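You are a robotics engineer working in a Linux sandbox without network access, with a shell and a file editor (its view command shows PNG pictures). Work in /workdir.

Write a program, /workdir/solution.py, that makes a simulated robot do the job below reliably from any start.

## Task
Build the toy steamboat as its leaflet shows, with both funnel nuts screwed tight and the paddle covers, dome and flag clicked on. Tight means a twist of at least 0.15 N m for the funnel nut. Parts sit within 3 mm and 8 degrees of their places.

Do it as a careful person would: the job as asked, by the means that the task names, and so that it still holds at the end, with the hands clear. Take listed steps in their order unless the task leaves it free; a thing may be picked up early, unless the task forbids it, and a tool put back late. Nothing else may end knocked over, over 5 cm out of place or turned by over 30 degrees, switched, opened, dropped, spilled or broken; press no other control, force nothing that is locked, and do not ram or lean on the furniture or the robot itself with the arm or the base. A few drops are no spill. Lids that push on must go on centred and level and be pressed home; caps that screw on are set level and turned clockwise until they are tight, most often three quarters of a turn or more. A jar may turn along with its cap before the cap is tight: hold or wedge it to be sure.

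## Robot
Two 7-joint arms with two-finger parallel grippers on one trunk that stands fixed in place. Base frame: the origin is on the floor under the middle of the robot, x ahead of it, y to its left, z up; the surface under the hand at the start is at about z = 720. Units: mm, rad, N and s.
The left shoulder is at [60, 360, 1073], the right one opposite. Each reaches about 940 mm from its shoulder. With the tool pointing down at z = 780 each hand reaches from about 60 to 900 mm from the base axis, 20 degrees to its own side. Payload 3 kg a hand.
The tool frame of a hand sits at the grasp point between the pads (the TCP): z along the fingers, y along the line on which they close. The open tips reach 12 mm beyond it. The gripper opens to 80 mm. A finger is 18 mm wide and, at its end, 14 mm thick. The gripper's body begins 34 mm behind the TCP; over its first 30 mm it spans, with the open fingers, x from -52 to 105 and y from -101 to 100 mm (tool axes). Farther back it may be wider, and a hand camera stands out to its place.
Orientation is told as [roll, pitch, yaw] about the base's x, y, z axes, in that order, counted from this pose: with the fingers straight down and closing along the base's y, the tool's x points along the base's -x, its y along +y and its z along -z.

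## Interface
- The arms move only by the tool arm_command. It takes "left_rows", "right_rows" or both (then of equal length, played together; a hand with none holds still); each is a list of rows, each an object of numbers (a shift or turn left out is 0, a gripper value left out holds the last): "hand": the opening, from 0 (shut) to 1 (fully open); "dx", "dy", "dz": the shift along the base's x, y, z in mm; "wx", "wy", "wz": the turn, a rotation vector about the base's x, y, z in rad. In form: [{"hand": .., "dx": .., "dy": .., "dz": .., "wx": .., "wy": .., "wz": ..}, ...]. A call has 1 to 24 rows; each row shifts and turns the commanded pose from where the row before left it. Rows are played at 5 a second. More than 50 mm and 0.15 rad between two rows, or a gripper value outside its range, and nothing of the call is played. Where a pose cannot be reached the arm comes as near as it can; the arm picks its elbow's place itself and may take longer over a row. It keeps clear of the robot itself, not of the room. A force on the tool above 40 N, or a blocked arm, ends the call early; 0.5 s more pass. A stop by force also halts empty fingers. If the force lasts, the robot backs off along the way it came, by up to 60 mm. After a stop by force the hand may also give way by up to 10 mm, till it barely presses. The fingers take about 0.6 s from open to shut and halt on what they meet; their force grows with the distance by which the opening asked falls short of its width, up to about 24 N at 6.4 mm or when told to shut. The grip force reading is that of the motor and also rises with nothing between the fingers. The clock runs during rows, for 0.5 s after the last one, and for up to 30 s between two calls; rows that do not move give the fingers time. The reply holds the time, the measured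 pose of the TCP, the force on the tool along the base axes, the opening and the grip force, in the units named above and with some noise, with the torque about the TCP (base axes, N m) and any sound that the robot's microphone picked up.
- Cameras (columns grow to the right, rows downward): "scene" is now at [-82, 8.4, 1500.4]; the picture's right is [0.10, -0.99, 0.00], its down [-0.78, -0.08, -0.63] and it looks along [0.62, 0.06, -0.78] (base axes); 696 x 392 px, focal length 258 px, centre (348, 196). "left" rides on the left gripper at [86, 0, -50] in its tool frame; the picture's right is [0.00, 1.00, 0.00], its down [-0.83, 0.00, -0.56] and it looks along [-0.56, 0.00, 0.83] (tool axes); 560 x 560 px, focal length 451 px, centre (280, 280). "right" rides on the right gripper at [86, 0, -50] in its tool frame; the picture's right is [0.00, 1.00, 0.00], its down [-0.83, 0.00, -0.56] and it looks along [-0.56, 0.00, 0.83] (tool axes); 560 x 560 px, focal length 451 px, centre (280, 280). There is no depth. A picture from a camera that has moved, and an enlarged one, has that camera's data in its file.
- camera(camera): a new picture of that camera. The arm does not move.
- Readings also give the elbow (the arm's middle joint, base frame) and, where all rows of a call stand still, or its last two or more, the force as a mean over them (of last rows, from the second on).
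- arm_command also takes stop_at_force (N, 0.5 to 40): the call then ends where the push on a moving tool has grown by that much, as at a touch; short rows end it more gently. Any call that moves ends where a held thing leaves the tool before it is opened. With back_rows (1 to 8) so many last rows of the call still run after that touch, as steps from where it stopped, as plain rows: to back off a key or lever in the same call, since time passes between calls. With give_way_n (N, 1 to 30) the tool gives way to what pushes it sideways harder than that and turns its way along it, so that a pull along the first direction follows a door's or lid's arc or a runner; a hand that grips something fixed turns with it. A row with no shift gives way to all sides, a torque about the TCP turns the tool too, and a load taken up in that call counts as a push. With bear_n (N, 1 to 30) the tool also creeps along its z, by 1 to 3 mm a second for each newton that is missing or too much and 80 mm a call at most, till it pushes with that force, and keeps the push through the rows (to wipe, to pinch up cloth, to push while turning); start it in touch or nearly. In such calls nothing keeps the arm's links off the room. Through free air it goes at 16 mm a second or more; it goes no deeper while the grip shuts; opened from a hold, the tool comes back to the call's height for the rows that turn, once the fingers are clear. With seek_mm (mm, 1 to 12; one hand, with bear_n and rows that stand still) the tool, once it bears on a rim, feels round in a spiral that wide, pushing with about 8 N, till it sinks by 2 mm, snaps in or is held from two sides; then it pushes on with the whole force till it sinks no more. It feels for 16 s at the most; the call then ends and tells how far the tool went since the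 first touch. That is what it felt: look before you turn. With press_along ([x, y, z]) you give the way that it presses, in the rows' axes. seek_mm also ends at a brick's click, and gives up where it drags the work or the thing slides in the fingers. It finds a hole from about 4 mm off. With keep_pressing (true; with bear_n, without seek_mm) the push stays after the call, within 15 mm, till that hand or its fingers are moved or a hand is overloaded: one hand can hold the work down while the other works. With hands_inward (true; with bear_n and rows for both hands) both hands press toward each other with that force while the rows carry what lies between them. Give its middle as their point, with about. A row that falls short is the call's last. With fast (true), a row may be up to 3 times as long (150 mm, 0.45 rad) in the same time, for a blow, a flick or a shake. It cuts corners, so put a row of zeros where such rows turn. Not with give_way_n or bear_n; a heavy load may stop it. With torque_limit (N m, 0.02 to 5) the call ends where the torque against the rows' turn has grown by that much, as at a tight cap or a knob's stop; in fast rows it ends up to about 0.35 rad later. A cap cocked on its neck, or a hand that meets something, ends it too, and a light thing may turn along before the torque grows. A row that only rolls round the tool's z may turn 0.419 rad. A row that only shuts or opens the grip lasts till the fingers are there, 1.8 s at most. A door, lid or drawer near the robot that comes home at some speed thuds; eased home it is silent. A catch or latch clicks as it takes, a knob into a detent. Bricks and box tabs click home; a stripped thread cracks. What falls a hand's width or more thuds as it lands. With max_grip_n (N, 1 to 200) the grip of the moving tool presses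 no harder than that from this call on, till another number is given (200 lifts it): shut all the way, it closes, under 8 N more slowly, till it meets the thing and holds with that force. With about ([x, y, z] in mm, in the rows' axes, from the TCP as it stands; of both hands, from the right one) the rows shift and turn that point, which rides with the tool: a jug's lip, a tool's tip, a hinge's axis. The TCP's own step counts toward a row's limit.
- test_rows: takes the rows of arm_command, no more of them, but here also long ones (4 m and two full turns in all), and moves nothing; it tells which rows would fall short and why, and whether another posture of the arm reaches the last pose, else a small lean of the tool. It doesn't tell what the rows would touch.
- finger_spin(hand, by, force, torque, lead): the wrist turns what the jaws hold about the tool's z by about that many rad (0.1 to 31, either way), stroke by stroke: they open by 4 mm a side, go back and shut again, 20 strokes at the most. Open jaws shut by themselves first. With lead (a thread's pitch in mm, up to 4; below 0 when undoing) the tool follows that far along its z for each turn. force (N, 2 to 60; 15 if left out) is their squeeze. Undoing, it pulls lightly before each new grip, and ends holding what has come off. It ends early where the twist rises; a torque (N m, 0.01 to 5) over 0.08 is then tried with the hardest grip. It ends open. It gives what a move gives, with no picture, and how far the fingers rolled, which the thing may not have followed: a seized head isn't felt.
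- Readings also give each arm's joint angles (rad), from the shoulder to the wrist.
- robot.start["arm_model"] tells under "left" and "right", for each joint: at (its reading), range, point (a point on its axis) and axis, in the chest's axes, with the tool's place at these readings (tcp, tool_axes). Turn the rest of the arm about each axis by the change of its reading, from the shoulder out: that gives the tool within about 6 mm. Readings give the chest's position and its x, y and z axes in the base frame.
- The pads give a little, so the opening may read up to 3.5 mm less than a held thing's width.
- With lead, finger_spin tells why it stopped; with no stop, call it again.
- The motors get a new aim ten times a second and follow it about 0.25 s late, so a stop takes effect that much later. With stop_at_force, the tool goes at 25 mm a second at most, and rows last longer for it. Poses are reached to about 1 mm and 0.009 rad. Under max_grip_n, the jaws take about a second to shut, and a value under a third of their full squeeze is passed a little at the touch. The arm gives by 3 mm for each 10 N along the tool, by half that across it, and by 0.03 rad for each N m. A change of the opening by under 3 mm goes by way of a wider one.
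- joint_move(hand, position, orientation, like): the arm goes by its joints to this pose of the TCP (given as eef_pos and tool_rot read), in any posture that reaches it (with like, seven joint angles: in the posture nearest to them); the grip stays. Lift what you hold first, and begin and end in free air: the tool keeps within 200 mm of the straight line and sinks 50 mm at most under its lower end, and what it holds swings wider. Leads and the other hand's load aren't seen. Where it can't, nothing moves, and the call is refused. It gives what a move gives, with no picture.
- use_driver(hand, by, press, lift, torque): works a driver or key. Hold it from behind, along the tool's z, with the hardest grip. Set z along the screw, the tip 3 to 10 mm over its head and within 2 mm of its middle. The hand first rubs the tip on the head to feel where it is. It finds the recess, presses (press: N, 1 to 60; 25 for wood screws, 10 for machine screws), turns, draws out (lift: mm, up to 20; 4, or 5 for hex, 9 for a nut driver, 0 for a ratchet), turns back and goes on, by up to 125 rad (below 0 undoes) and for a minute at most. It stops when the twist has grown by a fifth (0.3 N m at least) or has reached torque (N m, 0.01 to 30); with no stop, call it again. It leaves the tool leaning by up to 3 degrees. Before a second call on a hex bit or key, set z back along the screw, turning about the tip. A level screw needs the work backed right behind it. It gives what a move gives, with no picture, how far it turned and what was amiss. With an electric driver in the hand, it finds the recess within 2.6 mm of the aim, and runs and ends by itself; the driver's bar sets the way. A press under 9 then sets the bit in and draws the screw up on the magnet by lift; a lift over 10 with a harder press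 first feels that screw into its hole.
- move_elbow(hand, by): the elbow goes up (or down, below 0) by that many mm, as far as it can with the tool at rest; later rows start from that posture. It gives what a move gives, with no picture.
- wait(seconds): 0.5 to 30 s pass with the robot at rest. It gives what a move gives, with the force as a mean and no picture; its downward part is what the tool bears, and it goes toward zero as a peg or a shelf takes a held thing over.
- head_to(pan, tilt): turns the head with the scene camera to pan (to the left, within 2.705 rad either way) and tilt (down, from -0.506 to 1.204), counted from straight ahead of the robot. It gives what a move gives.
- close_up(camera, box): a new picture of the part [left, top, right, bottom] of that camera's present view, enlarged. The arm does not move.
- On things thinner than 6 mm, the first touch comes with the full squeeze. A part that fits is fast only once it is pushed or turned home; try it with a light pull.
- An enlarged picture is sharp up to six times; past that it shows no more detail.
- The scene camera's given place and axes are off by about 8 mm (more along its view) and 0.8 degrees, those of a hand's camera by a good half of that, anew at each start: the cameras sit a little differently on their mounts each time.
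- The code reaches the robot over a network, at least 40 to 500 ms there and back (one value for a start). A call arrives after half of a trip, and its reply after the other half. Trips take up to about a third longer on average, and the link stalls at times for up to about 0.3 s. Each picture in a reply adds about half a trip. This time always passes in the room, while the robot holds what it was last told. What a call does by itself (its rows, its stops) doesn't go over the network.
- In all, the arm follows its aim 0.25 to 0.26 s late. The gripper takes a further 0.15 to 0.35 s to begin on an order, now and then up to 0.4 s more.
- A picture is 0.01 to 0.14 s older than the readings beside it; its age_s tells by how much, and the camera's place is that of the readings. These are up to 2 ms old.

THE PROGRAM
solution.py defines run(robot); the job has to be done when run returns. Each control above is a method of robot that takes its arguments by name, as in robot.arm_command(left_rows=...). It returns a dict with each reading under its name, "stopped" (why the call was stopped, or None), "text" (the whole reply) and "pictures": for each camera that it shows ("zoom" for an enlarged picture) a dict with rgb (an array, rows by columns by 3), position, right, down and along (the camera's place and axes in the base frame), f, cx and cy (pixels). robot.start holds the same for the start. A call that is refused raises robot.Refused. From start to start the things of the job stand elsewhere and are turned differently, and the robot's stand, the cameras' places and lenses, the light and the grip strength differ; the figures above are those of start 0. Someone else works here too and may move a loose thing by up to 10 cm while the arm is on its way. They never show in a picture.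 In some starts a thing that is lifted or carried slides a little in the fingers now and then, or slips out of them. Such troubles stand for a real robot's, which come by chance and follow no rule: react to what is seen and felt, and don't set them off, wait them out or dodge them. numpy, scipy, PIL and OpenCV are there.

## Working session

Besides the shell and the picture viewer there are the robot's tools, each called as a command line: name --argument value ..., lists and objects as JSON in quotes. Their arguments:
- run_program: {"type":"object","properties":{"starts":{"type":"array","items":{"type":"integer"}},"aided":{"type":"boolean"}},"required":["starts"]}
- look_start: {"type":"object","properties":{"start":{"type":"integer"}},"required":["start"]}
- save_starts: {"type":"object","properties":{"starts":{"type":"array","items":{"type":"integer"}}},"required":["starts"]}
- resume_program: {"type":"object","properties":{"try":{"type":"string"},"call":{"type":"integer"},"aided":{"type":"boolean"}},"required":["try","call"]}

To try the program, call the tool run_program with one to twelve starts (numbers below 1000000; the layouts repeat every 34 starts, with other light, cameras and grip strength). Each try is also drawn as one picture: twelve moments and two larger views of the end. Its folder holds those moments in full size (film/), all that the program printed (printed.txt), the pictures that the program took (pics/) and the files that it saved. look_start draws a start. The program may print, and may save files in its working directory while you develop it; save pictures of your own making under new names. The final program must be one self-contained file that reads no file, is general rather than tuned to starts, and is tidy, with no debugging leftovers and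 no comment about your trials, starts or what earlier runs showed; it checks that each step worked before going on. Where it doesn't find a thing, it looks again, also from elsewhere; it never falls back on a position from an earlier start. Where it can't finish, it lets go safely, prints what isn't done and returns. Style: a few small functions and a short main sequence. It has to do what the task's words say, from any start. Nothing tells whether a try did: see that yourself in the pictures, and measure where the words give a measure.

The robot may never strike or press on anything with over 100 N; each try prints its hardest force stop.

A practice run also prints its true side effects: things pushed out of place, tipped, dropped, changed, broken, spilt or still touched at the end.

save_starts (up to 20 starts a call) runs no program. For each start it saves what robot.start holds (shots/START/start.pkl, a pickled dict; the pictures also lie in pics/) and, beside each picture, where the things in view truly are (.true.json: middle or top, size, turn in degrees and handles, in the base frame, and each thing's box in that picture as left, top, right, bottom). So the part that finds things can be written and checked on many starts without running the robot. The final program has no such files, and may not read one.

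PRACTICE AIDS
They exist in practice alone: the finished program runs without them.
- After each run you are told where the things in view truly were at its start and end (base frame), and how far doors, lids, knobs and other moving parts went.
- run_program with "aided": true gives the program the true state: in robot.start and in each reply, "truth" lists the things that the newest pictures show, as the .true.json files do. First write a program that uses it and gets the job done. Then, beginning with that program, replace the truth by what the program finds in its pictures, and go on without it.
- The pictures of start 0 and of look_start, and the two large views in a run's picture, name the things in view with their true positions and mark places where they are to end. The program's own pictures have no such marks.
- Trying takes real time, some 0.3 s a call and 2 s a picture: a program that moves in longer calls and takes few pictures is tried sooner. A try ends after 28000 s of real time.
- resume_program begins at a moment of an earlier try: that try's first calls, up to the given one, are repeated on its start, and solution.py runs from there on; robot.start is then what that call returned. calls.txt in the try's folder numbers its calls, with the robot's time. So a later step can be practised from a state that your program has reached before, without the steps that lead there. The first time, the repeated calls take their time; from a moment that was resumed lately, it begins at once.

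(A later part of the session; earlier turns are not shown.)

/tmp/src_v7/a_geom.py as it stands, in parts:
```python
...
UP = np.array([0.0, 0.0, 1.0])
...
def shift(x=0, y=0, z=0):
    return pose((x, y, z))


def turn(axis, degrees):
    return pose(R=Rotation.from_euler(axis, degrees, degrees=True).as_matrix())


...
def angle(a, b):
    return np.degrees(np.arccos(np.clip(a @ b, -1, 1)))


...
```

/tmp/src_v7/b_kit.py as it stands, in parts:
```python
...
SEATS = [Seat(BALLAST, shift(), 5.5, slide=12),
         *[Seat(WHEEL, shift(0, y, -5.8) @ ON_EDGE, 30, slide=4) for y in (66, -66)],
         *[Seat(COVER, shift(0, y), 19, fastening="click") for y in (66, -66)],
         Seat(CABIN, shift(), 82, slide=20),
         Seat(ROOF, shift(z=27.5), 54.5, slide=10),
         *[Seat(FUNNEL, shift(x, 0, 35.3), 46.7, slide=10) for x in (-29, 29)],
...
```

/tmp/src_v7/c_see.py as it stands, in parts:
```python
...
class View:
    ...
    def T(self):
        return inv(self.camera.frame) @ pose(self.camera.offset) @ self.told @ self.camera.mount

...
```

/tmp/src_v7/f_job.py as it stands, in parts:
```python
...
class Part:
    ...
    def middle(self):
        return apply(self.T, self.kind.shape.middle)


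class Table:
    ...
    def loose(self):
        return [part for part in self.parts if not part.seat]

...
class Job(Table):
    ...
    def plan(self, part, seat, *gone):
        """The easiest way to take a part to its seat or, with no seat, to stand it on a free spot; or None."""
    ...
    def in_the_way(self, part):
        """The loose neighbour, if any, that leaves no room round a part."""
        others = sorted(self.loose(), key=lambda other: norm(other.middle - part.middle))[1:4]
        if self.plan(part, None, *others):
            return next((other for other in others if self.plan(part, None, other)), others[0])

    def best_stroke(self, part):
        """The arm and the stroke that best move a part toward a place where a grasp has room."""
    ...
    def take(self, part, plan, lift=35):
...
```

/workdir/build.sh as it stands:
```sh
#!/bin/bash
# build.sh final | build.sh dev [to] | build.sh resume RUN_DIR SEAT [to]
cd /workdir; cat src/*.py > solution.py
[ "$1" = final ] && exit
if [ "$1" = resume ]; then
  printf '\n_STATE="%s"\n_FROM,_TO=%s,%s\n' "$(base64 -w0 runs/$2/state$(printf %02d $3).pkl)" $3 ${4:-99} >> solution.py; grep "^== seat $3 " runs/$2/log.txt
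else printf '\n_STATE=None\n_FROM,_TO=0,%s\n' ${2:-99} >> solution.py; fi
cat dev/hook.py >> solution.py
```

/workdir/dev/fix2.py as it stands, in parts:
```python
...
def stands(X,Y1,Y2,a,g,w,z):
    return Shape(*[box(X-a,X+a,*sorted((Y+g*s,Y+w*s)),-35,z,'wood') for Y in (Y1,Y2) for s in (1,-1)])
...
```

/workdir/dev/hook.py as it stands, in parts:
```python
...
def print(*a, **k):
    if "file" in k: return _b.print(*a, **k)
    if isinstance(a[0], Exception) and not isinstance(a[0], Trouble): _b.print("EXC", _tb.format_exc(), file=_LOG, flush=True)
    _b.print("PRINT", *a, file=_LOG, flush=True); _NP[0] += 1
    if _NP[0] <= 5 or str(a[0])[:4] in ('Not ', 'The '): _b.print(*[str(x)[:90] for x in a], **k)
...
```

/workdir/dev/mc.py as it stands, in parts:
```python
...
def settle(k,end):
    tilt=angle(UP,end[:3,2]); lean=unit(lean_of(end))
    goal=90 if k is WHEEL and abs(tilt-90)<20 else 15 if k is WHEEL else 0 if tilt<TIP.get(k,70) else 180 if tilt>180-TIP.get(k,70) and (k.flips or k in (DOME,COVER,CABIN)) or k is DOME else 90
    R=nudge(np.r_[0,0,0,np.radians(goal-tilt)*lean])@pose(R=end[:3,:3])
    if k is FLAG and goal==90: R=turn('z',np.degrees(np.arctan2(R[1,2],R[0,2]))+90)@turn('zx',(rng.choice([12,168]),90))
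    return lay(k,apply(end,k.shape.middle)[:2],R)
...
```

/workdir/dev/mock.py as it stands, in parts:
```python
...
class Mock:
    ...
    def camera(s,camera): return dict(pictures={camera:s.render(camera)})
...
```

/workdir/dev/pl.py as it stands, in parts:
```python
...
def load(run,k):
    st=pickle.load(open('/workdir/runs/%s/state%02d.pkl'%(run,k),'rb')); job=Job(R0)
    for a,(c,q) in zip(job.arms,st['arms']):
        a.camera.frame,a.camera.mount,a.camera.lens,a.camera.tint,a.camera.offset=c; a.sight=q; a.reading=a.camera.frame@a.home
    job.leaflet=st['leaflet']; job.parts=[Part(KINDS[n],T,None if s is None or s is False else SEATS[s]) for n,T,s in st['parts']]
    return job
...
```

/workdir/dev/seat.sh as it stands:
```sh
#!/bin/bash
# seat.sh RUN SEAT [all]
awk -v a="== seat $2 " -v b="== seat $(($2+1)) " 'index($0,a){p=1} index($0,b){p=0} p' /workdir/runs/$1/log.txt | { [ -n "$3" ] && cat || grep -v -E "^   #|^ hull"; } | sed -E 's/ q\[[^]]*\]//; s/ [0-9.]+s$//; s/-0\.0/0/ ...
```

```bash
cd /workdir; for s in 16 9; do echo "--- $s"; dev/seat.sh 027_start$s 13; done; echo "--- 5"; dev/seat.sh 027_start5 15
```

```text
--- 16
== seat 13 mast after call 48 cpu 9
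 plan mast seat  right take [286 52 21 | -0 -0 105] put [173 0 56 | 0 0 105] w12
 refit mast  [285 50 -35 | 0 0 -2] moved 1 sup 0.58 sc 0.60 0.58 img 1
 plan mast seat  right take [285 50 21 | 0 0 105] put [173 0 56 | 0 0 105] w12
TEST DROP mast row 4 of 6
PRINT the right arm did not arrive: test drop
PRINT the mast slipped out of the fingers
survey 2: cabin 29 -133 t0; roof 34 -217 t0; wheelhouse -138 -150 t1; cover -224 56 t0; cover -316 -91 t0; wheel -210 -128 t90; wheel -
 plan mast seat  NONE
 plan mast aside  right take [162 -92 -20 | -11 -6 119] put [248 -110 24 | 0 58 180] w12
 refit mast  [190 -142 -29 | -78 -44 -139] moved 1 sup 0.68 sc 0.64 0.72 img 3
 plan mast seat  NONE
 plan mast aside  right take [162 -92 -19 | -11 -6 120] put [249 -110 24 | 0 58 180] w12
 plan mast seat  right take [241 -111 19 | -0 -19 180] put [173 0 56 | 0 0 165] w12
 refit mast  [211 -112 20 | -7 143 4] moved 19 sup 0.33 sc 0.08 0.50 img 4
 plan mast seat  NONE
 plan mast aside  right take [245 -108 -13 | -19 51 10] put [305 -80 11 | 45 26 120] w12
 plan mast seat  NONE
 plan mast aside  right take [245 -108 -13 | -19 51 10] put [310 -75 11 | 26 45 150] w12
 refit mast LOST [211 -112 20 | -7 143 4] moved 0 sup 0.13 sc 0.08 0.07 img 5
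 refit mast  [186 -114 -27 | -10 120 6] moved 39 sup 0.27 sc 0.11 0.11 0.32 img 6
 plan mast seat  NONE
 plan mast aside  NONE
 plan mast aside ['flag', 'white lifebuoy', 'duck'] NONE
 plan mast aside ['mast'] NONE
 plan mast aside ['mast'] NONE
 plan mast aside ['mast'] NONE
 plan mast aside ['mast'] NONE
 plan mast aside ['mast'] NONE
 plan mast aside ['mast'] NONE
 plan mast aside ['mast'] NONE
 plan mast aside ['mast'] NONE
 plan mast aside ['mast'] NONE
 plan mast aside ['mast'] NONE
 plan mast aside ['mast'] NONE
 plan mast aside ['mast'] NONE
 plan mast aside ['mast'] NONE
 plan mast aside ['mast'] NONE
 plan mast aside ['mast'] NONE
 plan mast aside ['mast'] NONE
 plan mast aside ['mast'] NONE
 plan mast aside ['mast'] NONE
 plan mast aside ['mast'] NONE
 plan mast aside ['mast'] NONE
 plan mast aside ['mast'] NONE
 plan mast aside ['mast'] NONE
 plan mast aside ['mast'] NONE
 plan mast aside ['mast'] NONE
 plan mast aside ['mast'] NONE
 plan mast aside ['mast'] NONE
 plan mast aside ['mast'] NONE
 plan mast aside ['mast'] NONE
 plan mast aside ['mast'] NONE
 plan mast aside ['mast'] NONE
 plan mast aside ['mast'] NONE
 plan mast aside ['mast'] NONE
 plan mast aside ['mast'] NONE
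 plan mast aside ['mast'] NONE
 plan mast aside ['mast'] NONE
 plan mast aside ['mast'] NONE
 plan mast aside ['mast'] NONE
 plan mast aside ['mast'] NONE
 plan mast aside ['mast'] NONE
 plan mast aside ['mast'] NONE
 plan mast aside ['mast'] NONE
 plan mast aside ['mast'] NONE
 plan mast aside ['mast'] NONE
 plan mast aside ['mast'] NONE
 plan mast aside ['mast'] NONE
 plan mast aside ['mast'] NONE
 plan mast aside ['mast'] NONE
 plan mast aside ['mast'] NONE
 plan mast aside ['mast'] right take [361 -113 -26 | -2 30 -175] put [140 -240 -17 | 58 0 -90] w12
 plan mast aside ['mast'] NONE
 plan mast aside ['mast'] NONE
PRINT the fingers did not get at the mast
survey 7: cabin 29 -133 t0; roof 34 -217 t0; wheelhouse -138 -150 t1; cover -224 56 t0; cover -316 -91 t0; wheel -210 -128 t90; wheel -
 plan mast seat  right take [203 -113 -16 | -0 -33 179] put [183 -2 51 | 16 61 165] w12
 refit mast  [255 -109 -30 | 6 -89 -94] moved 5 sup 0.71 sc 0.66 0.53 img 8
 plan mast seat  right take [204 -112 -19 | 1 -25 -176] put [182 -2 51 | 16 61 165] w12
 in hand mast slip [0 -0 -0 | 0 -0 -0] sup 0.64 sc 0.60 img 9
 INSPECT mast OK off [-0 -0 -0] astray 0.13 sup 0.59 sc 0.61 0.49 img 10
PRINT Not done: ballast, paddle wheel, paddle wheel, paddle cover, paddle cover, cabin, roof, funnel, funnel, funnel nut, funnel nut, w
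end cpu 63
--- 9
== seat 13 mast after call 48 cpu 9
 plan mast seat  right take [286 52 21 | -0 0 105] put [173 0 56 | 0 0 105] w12
 refit mast  [285 51 -35 | 0 0 2] moved 1 sup 0.58 sc 0.57 0.59 img 1
 plan mast seat  right take [285 51 21 | 0 0 105] put [173 0 56 | 0 0 105] w12
TEST DROP mast row 2 of 6
PRINT the right arm did not arrive: test drop
PRINT the mast slipped out of the fingers
survey 2: cabin 30 -133 t0; roof 34 -217 t0; wheelhouse -150 -146 t0; cover -166 -45 t0; cover -326 -121 t0; wheel -211 -208 t90; wheel
 plan mast seat  NONE
 plan mast aside  right take [227 18 -19 | 6 -10 31] put [269 -210 16 | 0 -64 180] w12
 refit mast  [269 43 -29 | 45 -77 -77] moved 1 sup 0.61 sc 0.58 0.18 img 3
 plan mast seat  NONE
 plan mast aside  right take [226 18 -20 | 6 -11 30] put [269 -210 16 | 0 -64 180] w12
 plan mast seat  right take [280 -209 21 | 0 13 149] put [173 0 56 | 0 0 165] w12
 refit mast LOST [267 -209 -33 | 0 13 180] moved 0 sup 0.04 sc 0.01 0.02 img 4
 refit mast LOST [267 -209 -33 | 0 13 180] moved 0 sup 0.08 sc 0.01 0.02 0.24 img 5
PRINT the mast is no longer where it was
 refit mast LOST [173 0 0 | 0 0 0] moved 0 sup 0.06 sc 0.00 0.00 0.03 img 6
PRINT a mast is not in sight
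survey 7: cabin 30 -132 t0; roof 34 -217 t0; wheelhouse -150 -145 t0; cover -327 -120 t0; cover -166 -46 t0; wheel -210 -208 t90; wheel
PRINT a mast is not in sight
survey 8: cabin 29 -133 t0; roof 34 -217 t0; wheelhouse -149 -146 t0; cover -165 -45 t0; cover -326 -121 t0; wheel -210 -208 t90; wheel
PRINT a mast is not in sight
 refit mast LOST [173 0 0 | 0 0 0] moved 0 sup 0.07 sc 0.00 0.00 0.04 img 9
PRINT a mast is not in sight
survey 10: cabin 30 -133 t0; roof 35 -217 t1; wheelhouse -150 -145 t0; cover -326 -120 t0; cover -166 -46 t0; wheel -210 -208 t90; whee
PRINT a mast is not in sight
survey 11: cabin 30 -133 t0; roof 34 -217 t0; wheelhouse -150 -146 t0; cover -166 -45 t0; cover -326 -120 t0; wheel -210 -208 t90; whee
 plan mast seat  right take [334 -211 -22 | 10 49 8] put [177 -2 62 | 20 34 150] w12
 refit mast  [272 -209 -29 | -1 90 83] moved 2 sup 0.66 sc 0.52 0.35 img 12
 plan mast seat  right take [334 -209 -22 | 9 50 8] put [178 -4 62 | 20 34 150] w12
 in hand mast slip [-0 0 -0 | -0 0 0] sup 0.73 sc 0.76 img 13
 INSPECT mast OK off [-0.  -0.   0] astray 0.17 sup 0.57 sc 0.54 0.44 img 14
PRINT Not done: ballast, paddle wheel, paddle wheel, paddle cover, paddle cover, cabin, roof, funnel, funnel, funnel nut, funnel nut, w
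end cpu 78
--- 5
== seat 15 flag after call 78 cpu 9
 plan flag seat  left take [276 -266 -27 | 0 -0 -93] put [172 -0 82 | 0 0 -0] w16
 refit flag  [278 -263 -44 | 2 -0 -92] moved 2 sup 0.58 sc 0.89 0.89 img 4
 plan flag seat  left take [278 -264 -27 | 2 -0 -92] put [172 -0 82 | 0 0 -0] w16
TEST DRAG flag [ 278 -252  -31]
PRINT no hand gets at the flag
survey 5: cabin 30 -133 t0; roof 35 -217 t0; wheelhouse -170 -37 t0; cover -254 148 t0; cover -344 -80 t0; wheel -210 -128 t90; wheel -
 plan flag seat  left take [276 -266 -27 | 0 -0 -93] put [172 -0 82 | 0 0 -0] w16
 refit flag  [278 -263 -44 | 2 -0 -92] moved 2 sup 0.58 sc 0.88 0.85 img 6
 plan flag seat  left take [278 -264 -27 | 2 -0 -92] put [172 -0 82 | 0 0 -0] w16
 in hand flag slip [0 0 0 | 0 -0 0] sup 0.53 sc 0.67 img 7
 INSPECT flag OK off [ 0 -0 -0] astray 0.15 sup 0.51 sc 0.76 0.82 img 8
PRINT Not done: ballast, paddle wheel, paddle wheel, paddle cover, paddle cover, cabin, roof, funnel, funnel, funnel nut, funnel nut, w
end cpu 20
```

```bash
cd /workdir; cat dev/mc.py; cat dev/pl.py; cat tab.py
```

```text
exec(open('/workdir/dev/pl.py').read())
rng=np.random.default_rng(int(sys.argv[1])); tend=time.time()+float(sys.argv[2]); only=[int(a) for a in sys.argv[3:]]
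TIP={FLAG:28,FUNNEL:34,BALLAST:50,HOUSE:40,DUCK:28,NUT:62,MAST:8,DOME:65,COVER:55,CABIN:60,ROOF:80}
def att(k):
    o=[('up',np.eye(4))] if k not in (MAST,) else []
    if k is WHEEL: o=[('edge',ON_EDGE),('flat',turn('x',15))]
    if k in (BALLAST,FUNNEL,HOUSE,NUT,MAST,COVER): o+=[('side',ON_EDGE)]*2
    if k is FLAG: o+=[('side',turn('zx',(r,90))) for r in (12,168)]
    if k is DUCK: o+=[('side',turn('zx',(r,88))) for r in (0,180,30,150,270)]
    if k in (DOME,COVER,CABIN): o+=[('over',turn('x',180))]
    return o[rng.integers(len(o))]
def settle(k,end):
    tilt=angle(UP,end[:3,2]); lean=unit(lean_of(end))
    goal=90 if k is WHEEL and abs(tilt-90)<20 else 15 if k is WHEEL else 0 if tilt<TIP.get(k,70) else 180 if tilt>180-TIP.get(k,70) and (k.flips or k in (DOME,COVER,CABIN)) or k is DOME else 90
    R=nudge(np.r_[0,0,0,np.radians(goal-tilt)*lean])@pose(R=end[:3,:3])
    if k is FLAG and goal==90: R=turn('z',np.degrees(np.arctan2(R[1,2],R[0,2]))+90)@turn('zx',(rng.choice([12,168]),90))
    return lay(k,apply(end,k.shape.middle)[:2],R)
while time.time()<tend:
    n=rng.choice(only or [0,1,3,4,5,6,7,9,11,12,13,14,15,16]); run=rng.choice(['019_start0','019_start6','019_start14','019_start18']); job=load(run,n); seat=SEATS[n]; k=seat.kind
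    H=[(678,145),(528,-5),(678,-5),(528,145),(578,45),(628,95)][rng.integers(6)]
    for a in job.arms: a.camera.frame=shift(*H,764.4)@turn('z',-90); a.reading=a.camera.frame@a.home; a.sight=.6
    part=min((p for p in job.loose() if p.kind is k),key=lambda p:norm(p.middle-seat.T[:3,3])); name,A=att(k); tree=cKDTree(job.cloud(part)); p0=part.middle[:2]
    for _ in range(200):
        xy=p0+(seat.T[:2,3]-p0)*rng.uniform(0,.6)+rng.normal(0,30,2); T=lay(k,xy,turn('z',rng.uniform(0,360))@A); P=apply(T,k.shape.cloud)
        if tree.query(P)[0].min()>3 and np.ptp(floor_under(P))==0 and floor_under(P)[0]<=BOARD and xy[1]>-270: break
    else: continue
    part.T=T; out=[]; t=time.process_time(); ok=False
    for step in range(12):
        p=job.plan(part,seat) or job.plan(part,None); q=part
        if not p and (o:=job.in_the_way(part)): p,q=job.plan(o,None),o
        if not p:
            part.T=pose(way_out(apply(part.T,k.shape.cloud),job.cloud(part)))@part.T; out.append('drag'); continue
        if p.seat: out.append('seat %s %.0f>%.0f'%(p.arm.side[0],angle(UP,p.take[:3,2]),angle(UP,p.put[:3,2]))); ok=True; break
        end=p.put@inv(inv(p.start)@p.take); out.append('%s %s %.0f>%.0f t%.0f'%('aside' if q is part else 'away',p.arm.side[0],angle(UP,p.take[:3,2]),angle(UP,p.put[:3,2]),angle(UP,end[:3,2]))); q.T=settle(q.kind,end)
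    print('OK  ' if ok else 'FAIL',len(out),n,k.name,name,run[9:],H,xy.round().astype(int),' | '.join(out),'%.0fs'%(time.process_time()-t),flush=True)
exec(open('/workdir/dev/cases.py').read())
class R0:
    start=pickle.load(open('/workdir/shots/0/start.pkl','rb'))
    class Refused(Exception): pass
def load(run,k):
    st=pickle.load(open('/workdir/runs/%s/state%02d.pkl'%(run,k),'rb')); job=Job(R0)
    for a,(c,q) in zip(job.arms,st['arms']):
        a.camera.frame,a.camera.mount,a.camera.lens,a.camera.tint,a.camera.offset=c; a.sight=q; a.reading=a.camera.frame@a.home
    job.leaflet=st['leaflet']; job.parts=[Part(KINDS[n],T,None if s is None or s is False else SEATS[s]) for n,T,s in st['parts']]
    return job
def lay(k,xy,R):
    c=apply(R,k.shape.corners); m=apply(R,k.shape.middle)
    return shift(xy[0]-m[0],xy[1]-m[1],floor_under(np.array([[*xy,0]]))[0]-c[:,2].min())@R
def chain_plan(job,part,seat,verbose=True):
    out=[]; t=time.process_time()
    for n in range(4):
        p=job.plan(part,seat) or job.plan(part,None)
        if not p: out.append('NONE'); break
        out.append('%s %s %.0f>%.0f'%('seat' if p.seat else 'aside',p.arm.side[0],angle(UP,p.take[:3,2]),angle(UP,p.put[:3,2])))
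        if p.seat: break
        end=p.put@inv(inv(p.start)@p.take); tilt=angle(UP,end[:3,2]); out[-1]+=' t%.0f'%tilt
        # let it settle on the nearest stable side
        lean=lean_of(end); spare=(norm(lean)+np.pi/4)%(np.pi/2)-np.pi/4
        R=nudge(np.r_[0,0,0,-spare*unit(lean)])@pose(R=end[:3,:3]); part.T=lay(part.kind,apply(end,part.kind.shape.middle)[:2],R)
    return ' | '.join(out)+'  %.1fs'%(time.process_time()-t)
import json,pickle,sys,collections,os
T=collections.defaultdict(list)
for s in sorted(int(x) for x in os.listdir('shots')):
    seen=set()
    for c in ('scene','left','right'):
        for t in json.load(open(f'shots/{s}/pics/000_{c}.true.json'))['things']:
            k=(t['name'],tuple(t['centre']))
            if k in seen: continue
            seen.add(k); T[t['name']].append((s,t))
for n,l in T.items():
    print(n,set(tuple(t['size']) for s,t in l), set(k for s,t in l for k in t))
    print('  '+'; '.join(f"{s}:{t['centre'][0]:.0f},{t['centre'][1]:.0f},{t['centre'][2]:.0f} y{t['yaw']:.0f}"+(f" T{t['tilt']}" if t['tilt'] else '') for s,t in l))
```

```bash
cd /workdir; cat src/c_see.py
```

```text
# ---------------------------------------------------------------- seeing

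SURE, LIKELY = 0.52, 0.25  # scores of a sighting
GLARE = 0.65  # a picture that has to be dimmed more than this has lost its light colours
FREE, LEVEL = (1, 1, 1, 1, 1, 1), (1, 1, 1, 0.05, 0.05, 1)  # the freedoms to shift and to turn in a fit


class Camera:
    """One camera, with the corrections that make its pictures agree with the hull."""

    def __init__(self, robot, name, frame):
        self.robot, self.name = robot, name
        self.frame, self.mount, self.lens, self.tint = frame, np.eye(4), 1.0, np.ones(3)
        self.offset = np.zeros(3)  # from the place that a picture tells to the one that the arm's reading gives

    def look(self):
        return View(self, self.robot.camera(camera=self.name)["pictures"][self.name])

    def close_up(self, view, points):
        """An enlarged picture of the part of the view that holds these points."""
        pixels = np.clip(view.pixel(points), 0, view.size)
        corners = [float(u) for u in (*pixels.min(0), *pixels.max(0))]
        return View(self, self.robot.close_up(camera=self.name, box=corners)["pictures"]["zoom"])

    def calibrate(self, views, shape, reaches):
        """Fits the hull's place, the camera's mount and its lens; returns the share of edges that agree."""
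        sigma = np.r_[[50] * 3, [0.2] * 3, [6] * 3, [0.012] * 3, 0.004]
        for reach in reaches:
            rows = []
            for view in views:
                points, pixels, across = view.outline(shape, np.eye(4), 700)
                own, push, seen = view.jacobian(np.eye(4), points, across)
                J = np.c_[own, -push, -np.cross(seen, push), ((pixels - view.centre) * across).sum(1)]
                rows.append(view.evidence(J, points, pixels, across, reach))
            step, support = align(rows, reach, np.r_[np.zeros(6), step_of(self.mount), self.lens - 1], sigma)
            self.frame, self.mount = self.frame @ nudge(step[:6]), self.mount @ nudge(step[6:12])
            self.lens *= 1 + step[12]
        return support

    def balance(self, views):
        """Sets the white balance and the gain by the grey board."""
        grid = np.array(list(product(range(-230, 310, 15), range(-230, 80, 15), [BOARD])))
        grid = grid[floor_under(grid) == BOARD]
        colour = np.median(np.concatenate([sample(v.rgb, v.pixel(grid[v.sees(grid)])) for v in views]), 0)
        self.tint = 135 / colour


def strongest(finds):
    """Tuples that begin with a score, the best first."""
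    return sorted(finds, key=lambda find: -find[0])


def sample(image, pixels):
    """The image's values at these pixels, and zero outside of it."""
    values = cv2.remap(image, pixels.reshape(-1, pixels.shape[-2], 2).astype(np.float32), None, cv2.INTER_LINEAR)
    return values.reshape(pixels.shape[:-1] + image.shape[2:])


class View:
    """A picture; blockers are the shapes, with their poses, that may hide things in it."""

    def __init__(self, camera, picture):
        axes = np.array([picture["right"], picture["down"], picture["along"]]).T
        self.camera, self.told = camera, pose(picture["position"], Rotation.from_matrix(axes).as_matrix())
        self.told_f, self.centre = picture["f"], np.array([picture["cx"], picture["cy"]]) - 0.5
        self.rgb, self.size = picture["rgb"], np.array(picture["rgb"].shape[1::-1])
        self.blockers, self.maps = [], {}

    @property
    def T(self):
        return inv(self.camera.frame) @ pose(self.camera.offset) @ self.told @ self.camera.mount

    @property
    def f(self):
        return self.told_f * self.camera.lens

    def eye(self, T=np.eye(4)):
        return (inv(T) @ self.T)[:3, 3]

    def pixel(self, points):
        q = apply(inv(self.T), points)
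        return q[..., :2] / np.maximum(q[..., 2:], 1) * self.f + self.centre

    def ground(self, pixels, z):
        """Where the rays of these pixels meet the level z."""
        rays = np.insert((np.asarray(pixels) - self.centre) / self.f, 2, 1, axis=-1) @ self.T[:3, :3].T
        return self.eye() + rays * (z - self.eye()[2]) / np.minimum(rays[..., 2:], -1e-3)

    def scale(self, points):
        """Pixels to the mm."""
        return self.f / np.maximum(apply(inv(self.T), points)[..., 2], 10)

    def margin(self, point):
        pixel = self.pixel(point)
        return np.minimum(pixel, self.size - pixel).min()

    def sees(self, points):
        pixels = self.pixel(points)
        seen = ((pixels > 2) & (pixels < self.size - 3)).all(1)
        for shape, T in self.blockers:
            rays, middle = unit(points - self.eye()), apply(T, shape.middle) - self.eye()
            near = seen & (norm(np.cross(rays, middle), axis=1) < shape.radius)
            if near.any():
                seen[near] = ~shape.hides(self.eye(T), apply(inv(T), points[near]))
        return seen

    def outline(self, shape, T, count):
        """The shape's edge points that this view shows, their pixels and the directions across them."""
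        points, ways = shape.outline(self.eye(T), count)
        seen = self.sees(apply(T, points))
        points, ways = points[seen], ways[seen]
        pixels = self.pixel(apply(T, points))
        return points, pixels, unit(self.pixel(apply(T, points + 0.1 * ways)) - pixels)[:, ::-1] * [1, -1]

    def jacobian(self, T, points, across):
        """Pixel shifts across the edges for small moves of a thing in its own frame, and along the camera's axes."""
        M = inv(self.T) @ T
        seen = apply(M, points)
        push = np.c_[across, -(across * seen[:, :2]).sum(1) / seen[:, 2]] * self.f / seen[:, 2:]
        own = push @ M[:3, :3]
        return np.c_[own, np.cross(points, own)], push, seen

    @cached_property
    def slopes(self):
        image = cv2.GaussianBlur(np.sqrt(self.rgb.astype(np.float32) * 255), (0, 0), 1.2)
        return [cv2.Sobel(image, -1, 1 - k, k, scale=0.15) for k in (0, 1)]

    def colours(self):
        image = cv2.GaussianBlur(self.rgb, (0, 0), 0.8) * (self.camera.tint / 255).astype(np.float32)
        return cv2.split(cv2.cvtColor(image, cv2.COLOR_RGB2HSV))

    def likeness(self, paint):
        """How like the paint each pixel is, from 0 to 1."""
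        if (key := (paint, *self.camera.tint)) not in self.maps:
            (h, s, v), (hue, spread, s0, s1, v0, v1) = self.colours(), PAINTS[paint]
            misses = [(abs((h - hue + 180) % 360 - 180) - spread) / 4, (s0 - s) / 0.08, (s - s1) / 0.08,
                      (v0 - v) / 0.08, (v - v1) / 0.08]
            self.maps[key] = np.clip(1 - np.max(misses, 0), 0, 1)
        return self.maps[key]

    def unexplained(self, beds):
        """A mask of the pixels that show no blocker, but for faces with the paints that a part may lie on."""
        mask = np.ones(self.size[::-1], np.uint8)
        for shape, T in self.blockers:
            faces = apply(T, shape.faces)
            pixels = np.round(self.pixel(faces)).astype(np.int32)
            for i in np.argsort(faces[:, :, 2].min(1)):
                cv2.fillConvexPoly(mask, pixels[i], int(shape.paints[i] in beds))
        return cv2.erode(mask, np.ones((7, 7)))

    def contrast(self, pixels, across):
        """How strong the picture's edges are across these directions, and how clean (0 to 1)."""
        gx, gy = (sample(slope, pixels) for slope in self.slopes)
        nx, ny = across[..., :1].astype(np.float32), across[..., 1:].astype(np.float32)
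        power = norm(gx * nx + gy * ny, axis=-1)
        clean = np.maximum(power - 1.5 * norm(gx * ny - gy * nx, axis=-1), 0) ** 2
        return power, clean / (clean + 4)

    def evidence(self, J, points, pixels, across, reach):
        """For each edge point, in mm: its row of J, the offsets of the best picture edges, their strengths, a pixel."""
        size = 1 / self.scale(points)[:, None]
        if not len(points):
            return J, np.zeros((0, 4)), np.zeros((0, 4)), size
        steps = np.arange(-(span := int(max(2.5 * reach / np.median(size), 2)) + 2), span + 1)
        power, clean = self.contrast(pixels[:, None] + steps[:, None] * across[:, None], across[:, None])
        a, b, c = power[:, :-2], power[:, 1:-1], power[:, 2:]
        strength = clean[:, 1:-1] * ((b > a) & (b >= c))
        offset = steps[1:-1] + np.clip((c - a) / (2 * (2 * b - a - c) + 1e-6), -1, 1)
        best = np.argsort(-strength, 1)[:, :4]
        return J * size, np.take_along_axis(offset, best, 1) * size, np.take_along_axis(strength, best, 1), size


def align(rows, reach, drift, sigma):
    """The step that lays edge points on the picture edges near them, and the share of them that then agree.

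    The parameters are held to where they began (drift is how far they have come) by their standard deviations.
    """
    J, offset, strength, size = (np.concatenate(column) for column in zip(*rows))
    step = np.zeros(len(drift))
    if len(J) < 10:
        return step, 0.0
    hold = (np.median(size) / sigma) ** 2 * len(J) / 50
    for width in np.geomspace(reach, reach / 2.5, 6):
        gap = offset - (J @ step)[:, None]
        near = strength * np.exp(-0.5 * (gap / np.maximum(width, 0.7 * size)) ** 2)
        total = near.sum(1) + 1e-9
        weight, gap = total / (total + 0.25), (near * gap).sum(1) / total
        step += np.linalg.solve((J.T * weight) @ J + np.diag(hold), J.T @ (weight * gap) - hold * (drift + step))
    return step, weight.mean()


def fit(views, shape, T, reaches, sigma, pivot=None):
    """Moves a shape from pose T on to the pictures' edges; returns the share of edges that agree, and its pose.

    Sigma tells how freely it shifts along and turns about the axes of a pivot. By default these are the hull's
    axes at the shape's middle.
    """
    start, pivot = T, pose(shape.middle, T[:3, :3].T) if pivot is None else pivot
    for reach in reaches:
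        rows = []
        for view in views:
            points, pixels, across = view.outline(shape, T, 200)
            J = view.jacobian(T @ pivot, apply(inv(pivot), points), across)[0]
            rows.append(view.evidence(J, apply(T, points), pixels, across, reach))
        step, support = align(rows, reach, step_of(inv(start @ pivot) @ T @ pivot), np.array(sigma))
        T = T @ pivot @ nudge(step) @ inv(pivot)
    return support, T


def pin_down(views, shape, T):
    """Fits a shape to near views from two sides. What is nearly level is taken for level, if that fits as well."""
    support, T = fit(views, shape, T, (4, 2.5, 1.5, 0.8, 0.5), (4, 4, 4, 0.15, 0.15, 0.15))
    lean = lean_of(T)
    spare = (norm(lean) + np.pi / 4) % (np.pi / 2) - np.pi / 4
    if abs(spare) < 0.2:
        level = about(apply(T, shape.middle), nudge(np.r_[0, 0, 0, -spare * unit(lean)])) @ T
        flat, level = fit(views, shape, level, (1.5, 0.8, 0.5), (3, 3, 3, 1e-4, 1e-4, 0.15))
        if flat > support - (0.03 if abs(spare) > 0.08 else 0.07):
            return flat, level
    return support, T


def score(view, kind, T, shifts=np.zeros((1, 2))):
    """How well the picture shows the thing at pose T, for each of some shifts in pixels."""
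    shape, eye = kind.shape, view.eye(T)
    points, faces = shape.probes
    normals, paints = shape.normals[faces], shape.paints[faces]
    # White and steel walls take the colour of their surroundings.
    telling = ~np.isin(paints, ("white", "steel")) | (normals @ T[2, :3] > 0.6)
    seen = telling & ((unit(eye - points) * normals).sum(1) > 0.2)
    seen[seen] = ~shape.hides(eye, points[seen])
    whole = seen.sum()
    seen[seen] = view.sees(apply(T, points[seen]))
    _, rim, across = view.outline(shape, T, 70)
    if len(rim) < 10 or seen.sum() < max(3, 0.3 * whole):
        return np.zeros(len(shifts))
    inside = view.pixel(apply(T, points)) + shifts[:, None]
    colour = sum(sample(view.likeness(paint), inside[:, seen & (paints == paint)]).sum(1)
                 for paint in set(paints[seen])) / seen.sum()
    corners, ways = view.pixel(apply(T, shape.corners)), np.c_[np.cos(np.arange(19) / 3), np.sin(np.arange(19) / 3)]
    halo = corners[(corners @ ways.T).argmax(0)] + ways * 3 * view.scale(T[:3, 3])
    edges = view.contrast(rim + shifts[:, None], across)[1].mean(1)
    spill = 1 - edges if kind.paint == "steel" else sample(view.likeness(kind.paint), halo + shifts[:, None]).mean(1)
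    return colour * (1 - spill) * (0.3 + edges) / 1.3 * (seen.sum() / whole) ** 0.25


def seeds(view, kind, beds=("grey", "deck")):
    """Unexplained patches of the kind's paint and size, as (strength, view, pixel)."""
    patch = view.likeness(kind.paint) * (kind is not BALLAST)
    if kind in (BALLAST, COVER):  # These may look grey, like the board, and show only by standing out.
        odd = cv2.absdiff(view.rgb, cv2.medianBlur(view.rgb, 75)) * view.camera.tint
        patch = np.maximum(patch, view.likeness("steel") * np.clip(odd.max(2) / 20 - 0.6, 0, 1))
    patch = patch * view.unexplained(beds)
    size = 0.17 * np.sqrt(kind.shape.areas.sum()) * view.scale(view.ground(view.size / 2, BOARD))
    k = min(1, 3 / size)
    small = cv2.resize(patch, None, fx=k, fy=k, interpolation=cv2.INTER_AREA)
    blob = cv2.GaussianBlur(small, (0, 0), size * k) - cv2.GaussianBlur(small, (0, 0), 2 * size * k)
    rows, columns = np.nonzero((blob == cv2.dilate(blob, np.ones((7, 7)))) & (blob > 0.02))
    pixels = (np.c_[columns, rows] + 0.5) / k - 0.5
    on_table = (abs(view.ground(pixels, BOARD)[:, :2] - [30, 20]) < [540, 315]).all(1)
    margin = np.minimum(np.minimum(pixels, view.size - pixels).min(1) / (4 * size), 1)
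    return [(s, view, p) for s, p in zip((blob[rows, columns] * margin)[on_table], pixels[on_table])]


def flipped(kind, T):
    return T @ about(kind.shape.middle, turn("x", 180))


def attitudes(kind):
    """The ways that a loose part may lie, in groups with their likelihood: level, leaning, on its side, upside down."""
    spins = range(0, 360 // kind.spins, 30) if kind.spins else [0]
    rolls = range(0, 360 // kind.spins, 45) if kind.spins else [0]
    sides = [turn("zx", (roll, 90)) for roll in rolls]
    sides = [side for side in sides if np.ptp(apply(side, kind.shape.corners)[:, 2]) < 54]
    groups = [(1, [turn("z", spin) for spin in spins]),
              (0.93, [turn("zxz", (roll, 25, way)) for roll in rolls for way in range(0, 360, 90)]),
              (0.93, [turn("z", way) @ side for side in sides for way in range(0, 360 >> kind.flips, 30)]),
              (0.75, [turn("xz", (180, spin)) for spin in spins if not kind.flips])]
    return [group for group in groups if group[1]]


def rest(view, shape, attitude, pixel, z=None):
    """The pose of a shape that has its middle at the pixel, and stands on the floor or has it at the height z."""
    R = attitude[:3, :3]
    corners = (shape.corners - shape.middle) @ R.T
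    foot = corners[corners[:, 2] < corners[:, 2].min() + 3].mean(0)
    for level in sorted({TABLE, *(floor[4] for floor in FLOORS)}, reverse=True):
        middle = view.ground(pixel, level - corners[:, 2].min() if z is None else z)
        if floor_under((middle + foot)[None])[0] >= level:
            return pose(middle - R @ shape.middle, R)


def recognise(view, kind, poses, loose=FREE):
    """Slides the poses over the picture and fits the best of them; returns the best score and pose."""
    shape, found, bare = kind.shape, [], copy(view)
    bare.blockers = []
    for T in poses:
        middle = apply(T, shape.middle)
        shifts = np.array(list(product(np.linspace(-0.6, 0.6, 11), repeat=2))) * shape.radius * view.scale(middle)
        scores = score(bare, kind, T, shifts)
        place = view.ground(view.pixel(middle) + shifts[scores.argmax()], middle[2])
        found.append((scores.max(), pose(place - middle) @ T))
    found = strongest(found)
    reaches, fitted = np.geomspace(shape.radius / 7, 0.6, 5), [(0, poses[0])]
    for first, T in found[:4]:
        if first > max(0.1, 0.7 * found[0][0]):
            support, T = fit([view], shape, T, reaches, np.repeat([min(shape.radius / 4, 30), 0.25], 3) * loose)
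            fitted.append((score(view, kind, T)[0] * np.sqrt(support), T))
    return strongest(fitted)[0]


def hull_in(view):
    """The hull's pose in a picture of unknown brightness and colour cast, or None."""
    found = [(0, None)]
    for gain, green, blue in product((150, 190), (0, 0.07, -0.07), (0, 0.12, -0.12, 0.24)):
        view.camera.tint = np.array([1 - blue, 1 + green, 1 + blue]) * gain / np.median(view.rgb.max(2))
        for _, _, pixel in strongest(seeds(view, HULL))[:3]:
            poses = [pose(view.ground(pixel, 0)) @ turn("z", a) @ shift(-40) for a in range(0, 360, 12)]
            found = strongest(found + [recognise(view, HULL, poses)])
            if found[0][0] > SURE:
                return found[0][1]
    return found[0][1] if found[0][0] > 0.35 else None


def identify(view, kind, pixel, z=None):
    """The score and the pose of the part that best explains the picture round a pixel."""
    shape, found = kind.shape, []
    for weight, group in attitudes(kind):
        best, T = recognise(view, kind, [rest(view, shape, A, pixel, z) for A in group], FREE if found else LEVEL)
        found.append((weight * best, best, T))
        if found[0][0] > SURE + 0.15:
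            break
    _, best, T = strongest(found)[0]
    # The floor tells the distance better than the size does.
    return best, rest(view, shape, T, view.pixel(apply(T, shape.middle)), z)


def search(views, kind, count):
    """The likeliest places of so many parts of this kind in the views, as (score, pose)."""
    shape, tried, found = kind.shape, [], []
    for home in kind.homes:
        view = max(views, key=lambda v: v.margin(apply(home, shape.middle)))
        _, T = fit([view], shape, home, (3, 2, 1.2), (1, 1, 0.5, 0.03, 0.03, 0.03))
        found.append((score(view, kind, T)[0] * 1.3, T))
    patches = strongest(seed for view in views for seed in seeds(view, kind))
    for strength, view, pixel in patches:
        place = view.ground(pixel, BOARD + 10)
        sure = [apply(T, shape.middle) for s, T in found if s > SURE]
        if len(sure) >= count or len(tried) == 18 or strength < patches[0][0] / 8:
            break
        if all(norm(place - p) > 12 for p in tried) and all(norm(place - p) > shape.radius for p in sure):
            tried.append(place)
            found.append(identify(view, kind, pixel))
    kept = []
    for s, T in strongest(found):
        if s > LIKELY and all(norm(apply(T - U, shape.middle)) > 0.7 * shape.radius for _, U in kept):
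            kept.append((s, T))
    return kept[:count]


def perches(kind, a, b):
    """Poses of a part that may lie on others, from patches of its paint that two views show at one spot."""
    beds, levels, pairs = {"grey", *PAINTS} - {kind.paint, "paper"}, np.arange(TABLE, 110, 2), []
    for (s, _, p), (t, _, q) in product(*(strongest(seeds(view, kind, beds))[:8] for view in (a, b))):
        gaps = norm(a.ground(p, levels[:, None]) - b.ground(q, levels[:, None]), axis=1)
        if gaps.min() < kind.shape.radius / 2:
            pairs.append((min(s, t), q, levels[gaps.argmin()]))
    for _, pixel, z in strongest(pairs)[:4]:
        looks, T = identify(b, kind, pixel, z)
        ray = unit(b.eye() - apply(T, kind.shape.middle))
        if looks > LIKELY:
            yield max((pose(mm * ray) @ T for mm in range(-20, 21, 2)), key=lambda U: score(a, kind, U)[0])


def locate(views, kind, T):
    """The pose of a part that the last view and another show, at about T or elsewhere; None if they don't."""
    def guesses():
        yield [T, recognise(views[-1], kind, [T], LEVEL)[1]]
        yield [U for view in views for _, U in search([view], kind, 1)]
        yield [U for view in views[:-1] for U in perches(kind, view, views[-1])]

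    found = []
    for poses in guesses():
        poses += [flipped(kind, U) for U in poses if kind is MAST]  # Its two ends look much alike.
        for _, U in (pin_down(views, kind.shape, guess) for guess in poses):
            *others, last = (fit([view], kind.shape, U, [0.5], [0.1] * 3 + [0.001] * 3)[0] for view in views)
            support, looks = (max(others) + last) / 2, max(score(view, kind, U)[0] for view in views)
            found.append(((support + min(looks, 0.6) / 2) * (min(max(others), last) > 0.15), support, U))
        best, support, U = strongest(found)[0]
        if best > 0.72:
            break
    return U if best > 0.5 or best and support > 0.33 else None  # A glaring picture shows edges, but no colours.


def grasp_seen(view, kind, hand, grasp):
    """The hand's pose in the frame of the part that it holds, which may have slid since it was `grasp`."""
    def fitted(slip, freedom=(2, 0.3, 2, 0.01, 0.03)):
        sigma = *freedom, 0.05 if kind is DUCK else 0.01
        return fit([view], kind.shape, hand @ slip @ inv(grasp), (2, 1.2, 0.8, 0.5, 0.3), sigma, grasp)

    support, T = fitted(np.eye(4))
    slips = [shift(z=-mm) @ turn("y", a) for mm, a in product((0, 4, 8, 12, 16), (0, 10, -10))][1:]
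    best, U = strongest(map(fitted, slips))[0]
    T = U if best > support + 0.05 else T
    if apart(hand, T @ grasp) < 4:  # Unless it slid, the pick tells its distance better than its size does.
        _, T = fitted(np.eye(4), (0.25, 0.3, 0.7, 0.005, 0.007))
    unseen = 0 if kind.spins else step_of(grasp @ inv(hand) @ T)[5]  # A round part may as well not have turned.
    return turn("z", np.degrees(unseen)) @ inv(T) @ hand
```

```bash
cd /workdir; export OMP_NUM_THREADS=1; cat > dev/stands.py <<'E'
exec(open('/workdir/dev/pl.py').read())
src=open('/workdir/dev/mc.py').read(); rng=np.random.default_rng(0); exec(src[src.index('TIP='):src.index('while time')])
import glob
runs={}
for f in sorted(glob.glob('/workdir/runs/0[12]*_start*/state00.pkl')):
    r=f.split('/')[-2]
    if int(r[:3])>=17: runs[int(r[9:])%34]=r
H=tuple(int(a) for a in sys.argv[1].split(','))
for L,run in sorted(runs.items()):
    job=load(run,0)
    for a in job.arms: a.camera.frame=shift(*H,764.4)@turn('z',-90); a.reading=a.camera.frame@a.home; a.sight=.6
    for n,seat in enumerate(SEATS):
        k=seat.kind; c=[p for p in job.loose() if p.kind is k]
        if not c: continue
        part=min(c,key=lambda p:norm(p.middle-seat.T[:3,3])); out=[]; ok=False; xy=part.middle[:2]; t0=angle(UP,part.T[:3,2]); t=time.process_time()
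        for step in range(5):
            p=job.plan(part,seat) or job.plan(part,None); q=part
            if not p and (o:=job.in_the_way(part)): p,q=job.plan(o,None),o
            if not p: out.append('NONE'); break
            if p.seat: ok=True; break
            end=p.put@inv(inv(p.start)@p.take); out.append('%s %s %.0f>%.0f t%.0f'%('aside' if q is part else 'away',p.arm.side[0],angle(UP,p.take[:3,2]),angle(UP,p.put[:3,2]),angle(UP,end[:3,2]))); q.T=settle(q.kind,end)
        if not ok or len(out)>1: print('OK  ' if ok else 'FAIL',H,L,n,k.name,xy.round().astype(int),'t%.0f'%t0,' | '.join(out),'%.0fs'%(time.process_time()-t),flush=True)
        part.T,part.seat=seat.T,seat
print('done',H,len(runs))
E
(timeout 200 python dev/stands.py 728,-55 > /tmp/s1.out 2>&1 &); timeout 200 python dev/stands.py 728,145 > /tmp/s2.out 2>&1; sleep 2; cat /tmp/s1.out /tmp/s2.out
python - <<'E'
import pickle,glob
S={}
for f in sorted(glob.glob('/workdir/runs/0[12]*_start*/state00.pkl')):
    r=f.split('/')[-2]
    if int(r[:3])>=17: S[int(r[9:])%34]=tuple((pickle.load(open(f,'rb'))['arms'][0][0][0][:2,3]/10).round().astype(int).tolist())
print(S)
E
```

```text
FAIL (728, -55) 2 0 ballast [289 193] t3 NONE 0s
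FAIL (728, -55) 10 3 paddle cover [-204  173] t0 NONE 0s
OK   (728, -55) 13 15 flag [243 110] t87 aside r 18>58 t32 | aside r 20>58 t19 1s
FAIL (728, 145) 0 12 duck [288 163] t0 NONE 0s
FAIL (728, 145) 2 0 ballast [289 193] t3 NONE 0s
FAIL (728, 145) 8 12 duck [267 168] t0 NONE 0s
FAIL (728, 145) 10 3 paddle cover [-204  173] t0 NONE 0s
FAIL (728, 145) 13 15 flag [243 110] t87 NONE 0s
FAIL (728, 145) 31 17 white lifebuoy [295 194] t1 NONE 0s
done (728, 145) 24
{0: (63, 10), 14: (63, 0), 19: (63, 0), 3: (63, 10), 4: (63, 5), 6: (63, 10), 13: (68, 0), 18: (63, 4), 10: (53, 5), 2: (58, 5), 11: (63, 15), 5: (58, 0), 7: (53, 10), 1: (58, 9), 12: (63, 0), 15: (68, -5), 16: (53, 10), 17: (58, 9), 8: (53, 15), 9: (68, 10), 30: (58, 15), 31: (73, 10), 32: (63, 4), 33: (63, -1)}
```

```bash
cd /workdir; export OMP_NUM_THREADS=1; python - <<'E'
s=open('dev/stands.py').read()
s=s.replace("if not p: out.append('NONE'); break","""if not p:
                others=[o for o in job.loose() if o is not part]
                a=bool(job.plan(part,None,*others)); L0=job.leaflet; job.leaflet=shift(0,900)@L0; b=bool(job.plan(part,None,*others)); job.leaflet=L0
                try: st=job.best_stroke(part); st='stroke top%s %s'%(st[3],st[2][:2,3].round())
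                except Trouble: st='nostroke'
                out.append('NONE alone:%s noleaflet:%s %s'%(a,b,st)); break""")
open('dev/stands.py','w').write(s)
E
(for h in 728,-55 678,145 528,-55; do timeout 100 python dev/stands.py $h; done > /tmp/s1.out 2>&1 &); for h in 728,145 678,-55 728,45 528,145; do timeout 100 python dev/stands.py $h; done > /tmp/s2.out 2>&1; sleep 1; cat /tmp/s1.out /tmp/s2.out
```

```text
FAIL (728, -55) 2 0 ballast [289 193] t3 NONE alone:False noleaflet:True nostroke 2s
FAIL (728, -55) 10 3 paddle cover [-204  173] t0 NONE alone:False noleaflet:True nostroke 2s
OK   (728, -55) 13 15 flag [243 110] t87 aside r 18>58 t32 | aside r 20>58 t19 1s
done (728, -55) 24
OK   (678, 145) 13 15 flag [243 110] t87 aside r 18>58 t32 | aside r 20>58 t19 2s
done (678, 145) 24
done (528, -55) 24
FAIL (728, 145) 0 12 duck [288 163] t0 NONE alone:False noleaflet:False stroke topTrue [ 13. -23.] 1s
FAIL (728, 145) 2 0 ballast [289 193] t3 NONE alone:False noleaflet:True nostroke 2s
FAIL (728, 145) 8 12 duck [267 168] t0 NONE alone:False noleaflet:False stroke topTrue [ -5. -26.] 1s
FAIL (728, 145) 10 3 paddle cover [-204  173] t0 NONE alone:False noleaflet:True stroke topTrue [ 20. -17.] 2s
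FAIL (728, 145) 13 15 flag [243 110] t87 NONE alone:False noleaflet:False nostroke 0s
FAIL (728, 145) 31 17 white lifebuoy [295 194] t1 NONE alone:False noleaflet:False nostroke 1s
done (728, 145) 24
done (678, -55) 24
OK   (728, 45) 2 0 ballast [289 193] t3 away r 0>0 t0 | aside r 54>52 t0 1s
FAIL (728, 45) 8 12 duck [267 168] t0 NONE alone:False noleaflet:True stroke topTrue [ -5. -26.] 1s
FAIL (728, 45) 10 3 paddle cover [-204  173] t0 NONE alone:False noleaflet:True stroke topTrue [ 20. -17.] 2s
OK   (728, 45) 13 15 flag [243 110] t87 aside r 18>58 t32 | aside r 20>58 t19 2s
done (728, 45) 24
done (528, 145) 24
```

```bash
cd /workdir; ./build.sh final; python -m pyflakes solution.py 2>&1 | head -5; python -c "import solution"; awk 'length>120' solution.py | wc -l; grep -c "DEV HOOK" solution.py; md5sum solution.py; cp solution.py /tmp/solution_v7.py
```

```text
python3.13: No module named pyflakes
0
0
f8f32d14cb2a606ddb675b3ac5b96af7  solution.py
```

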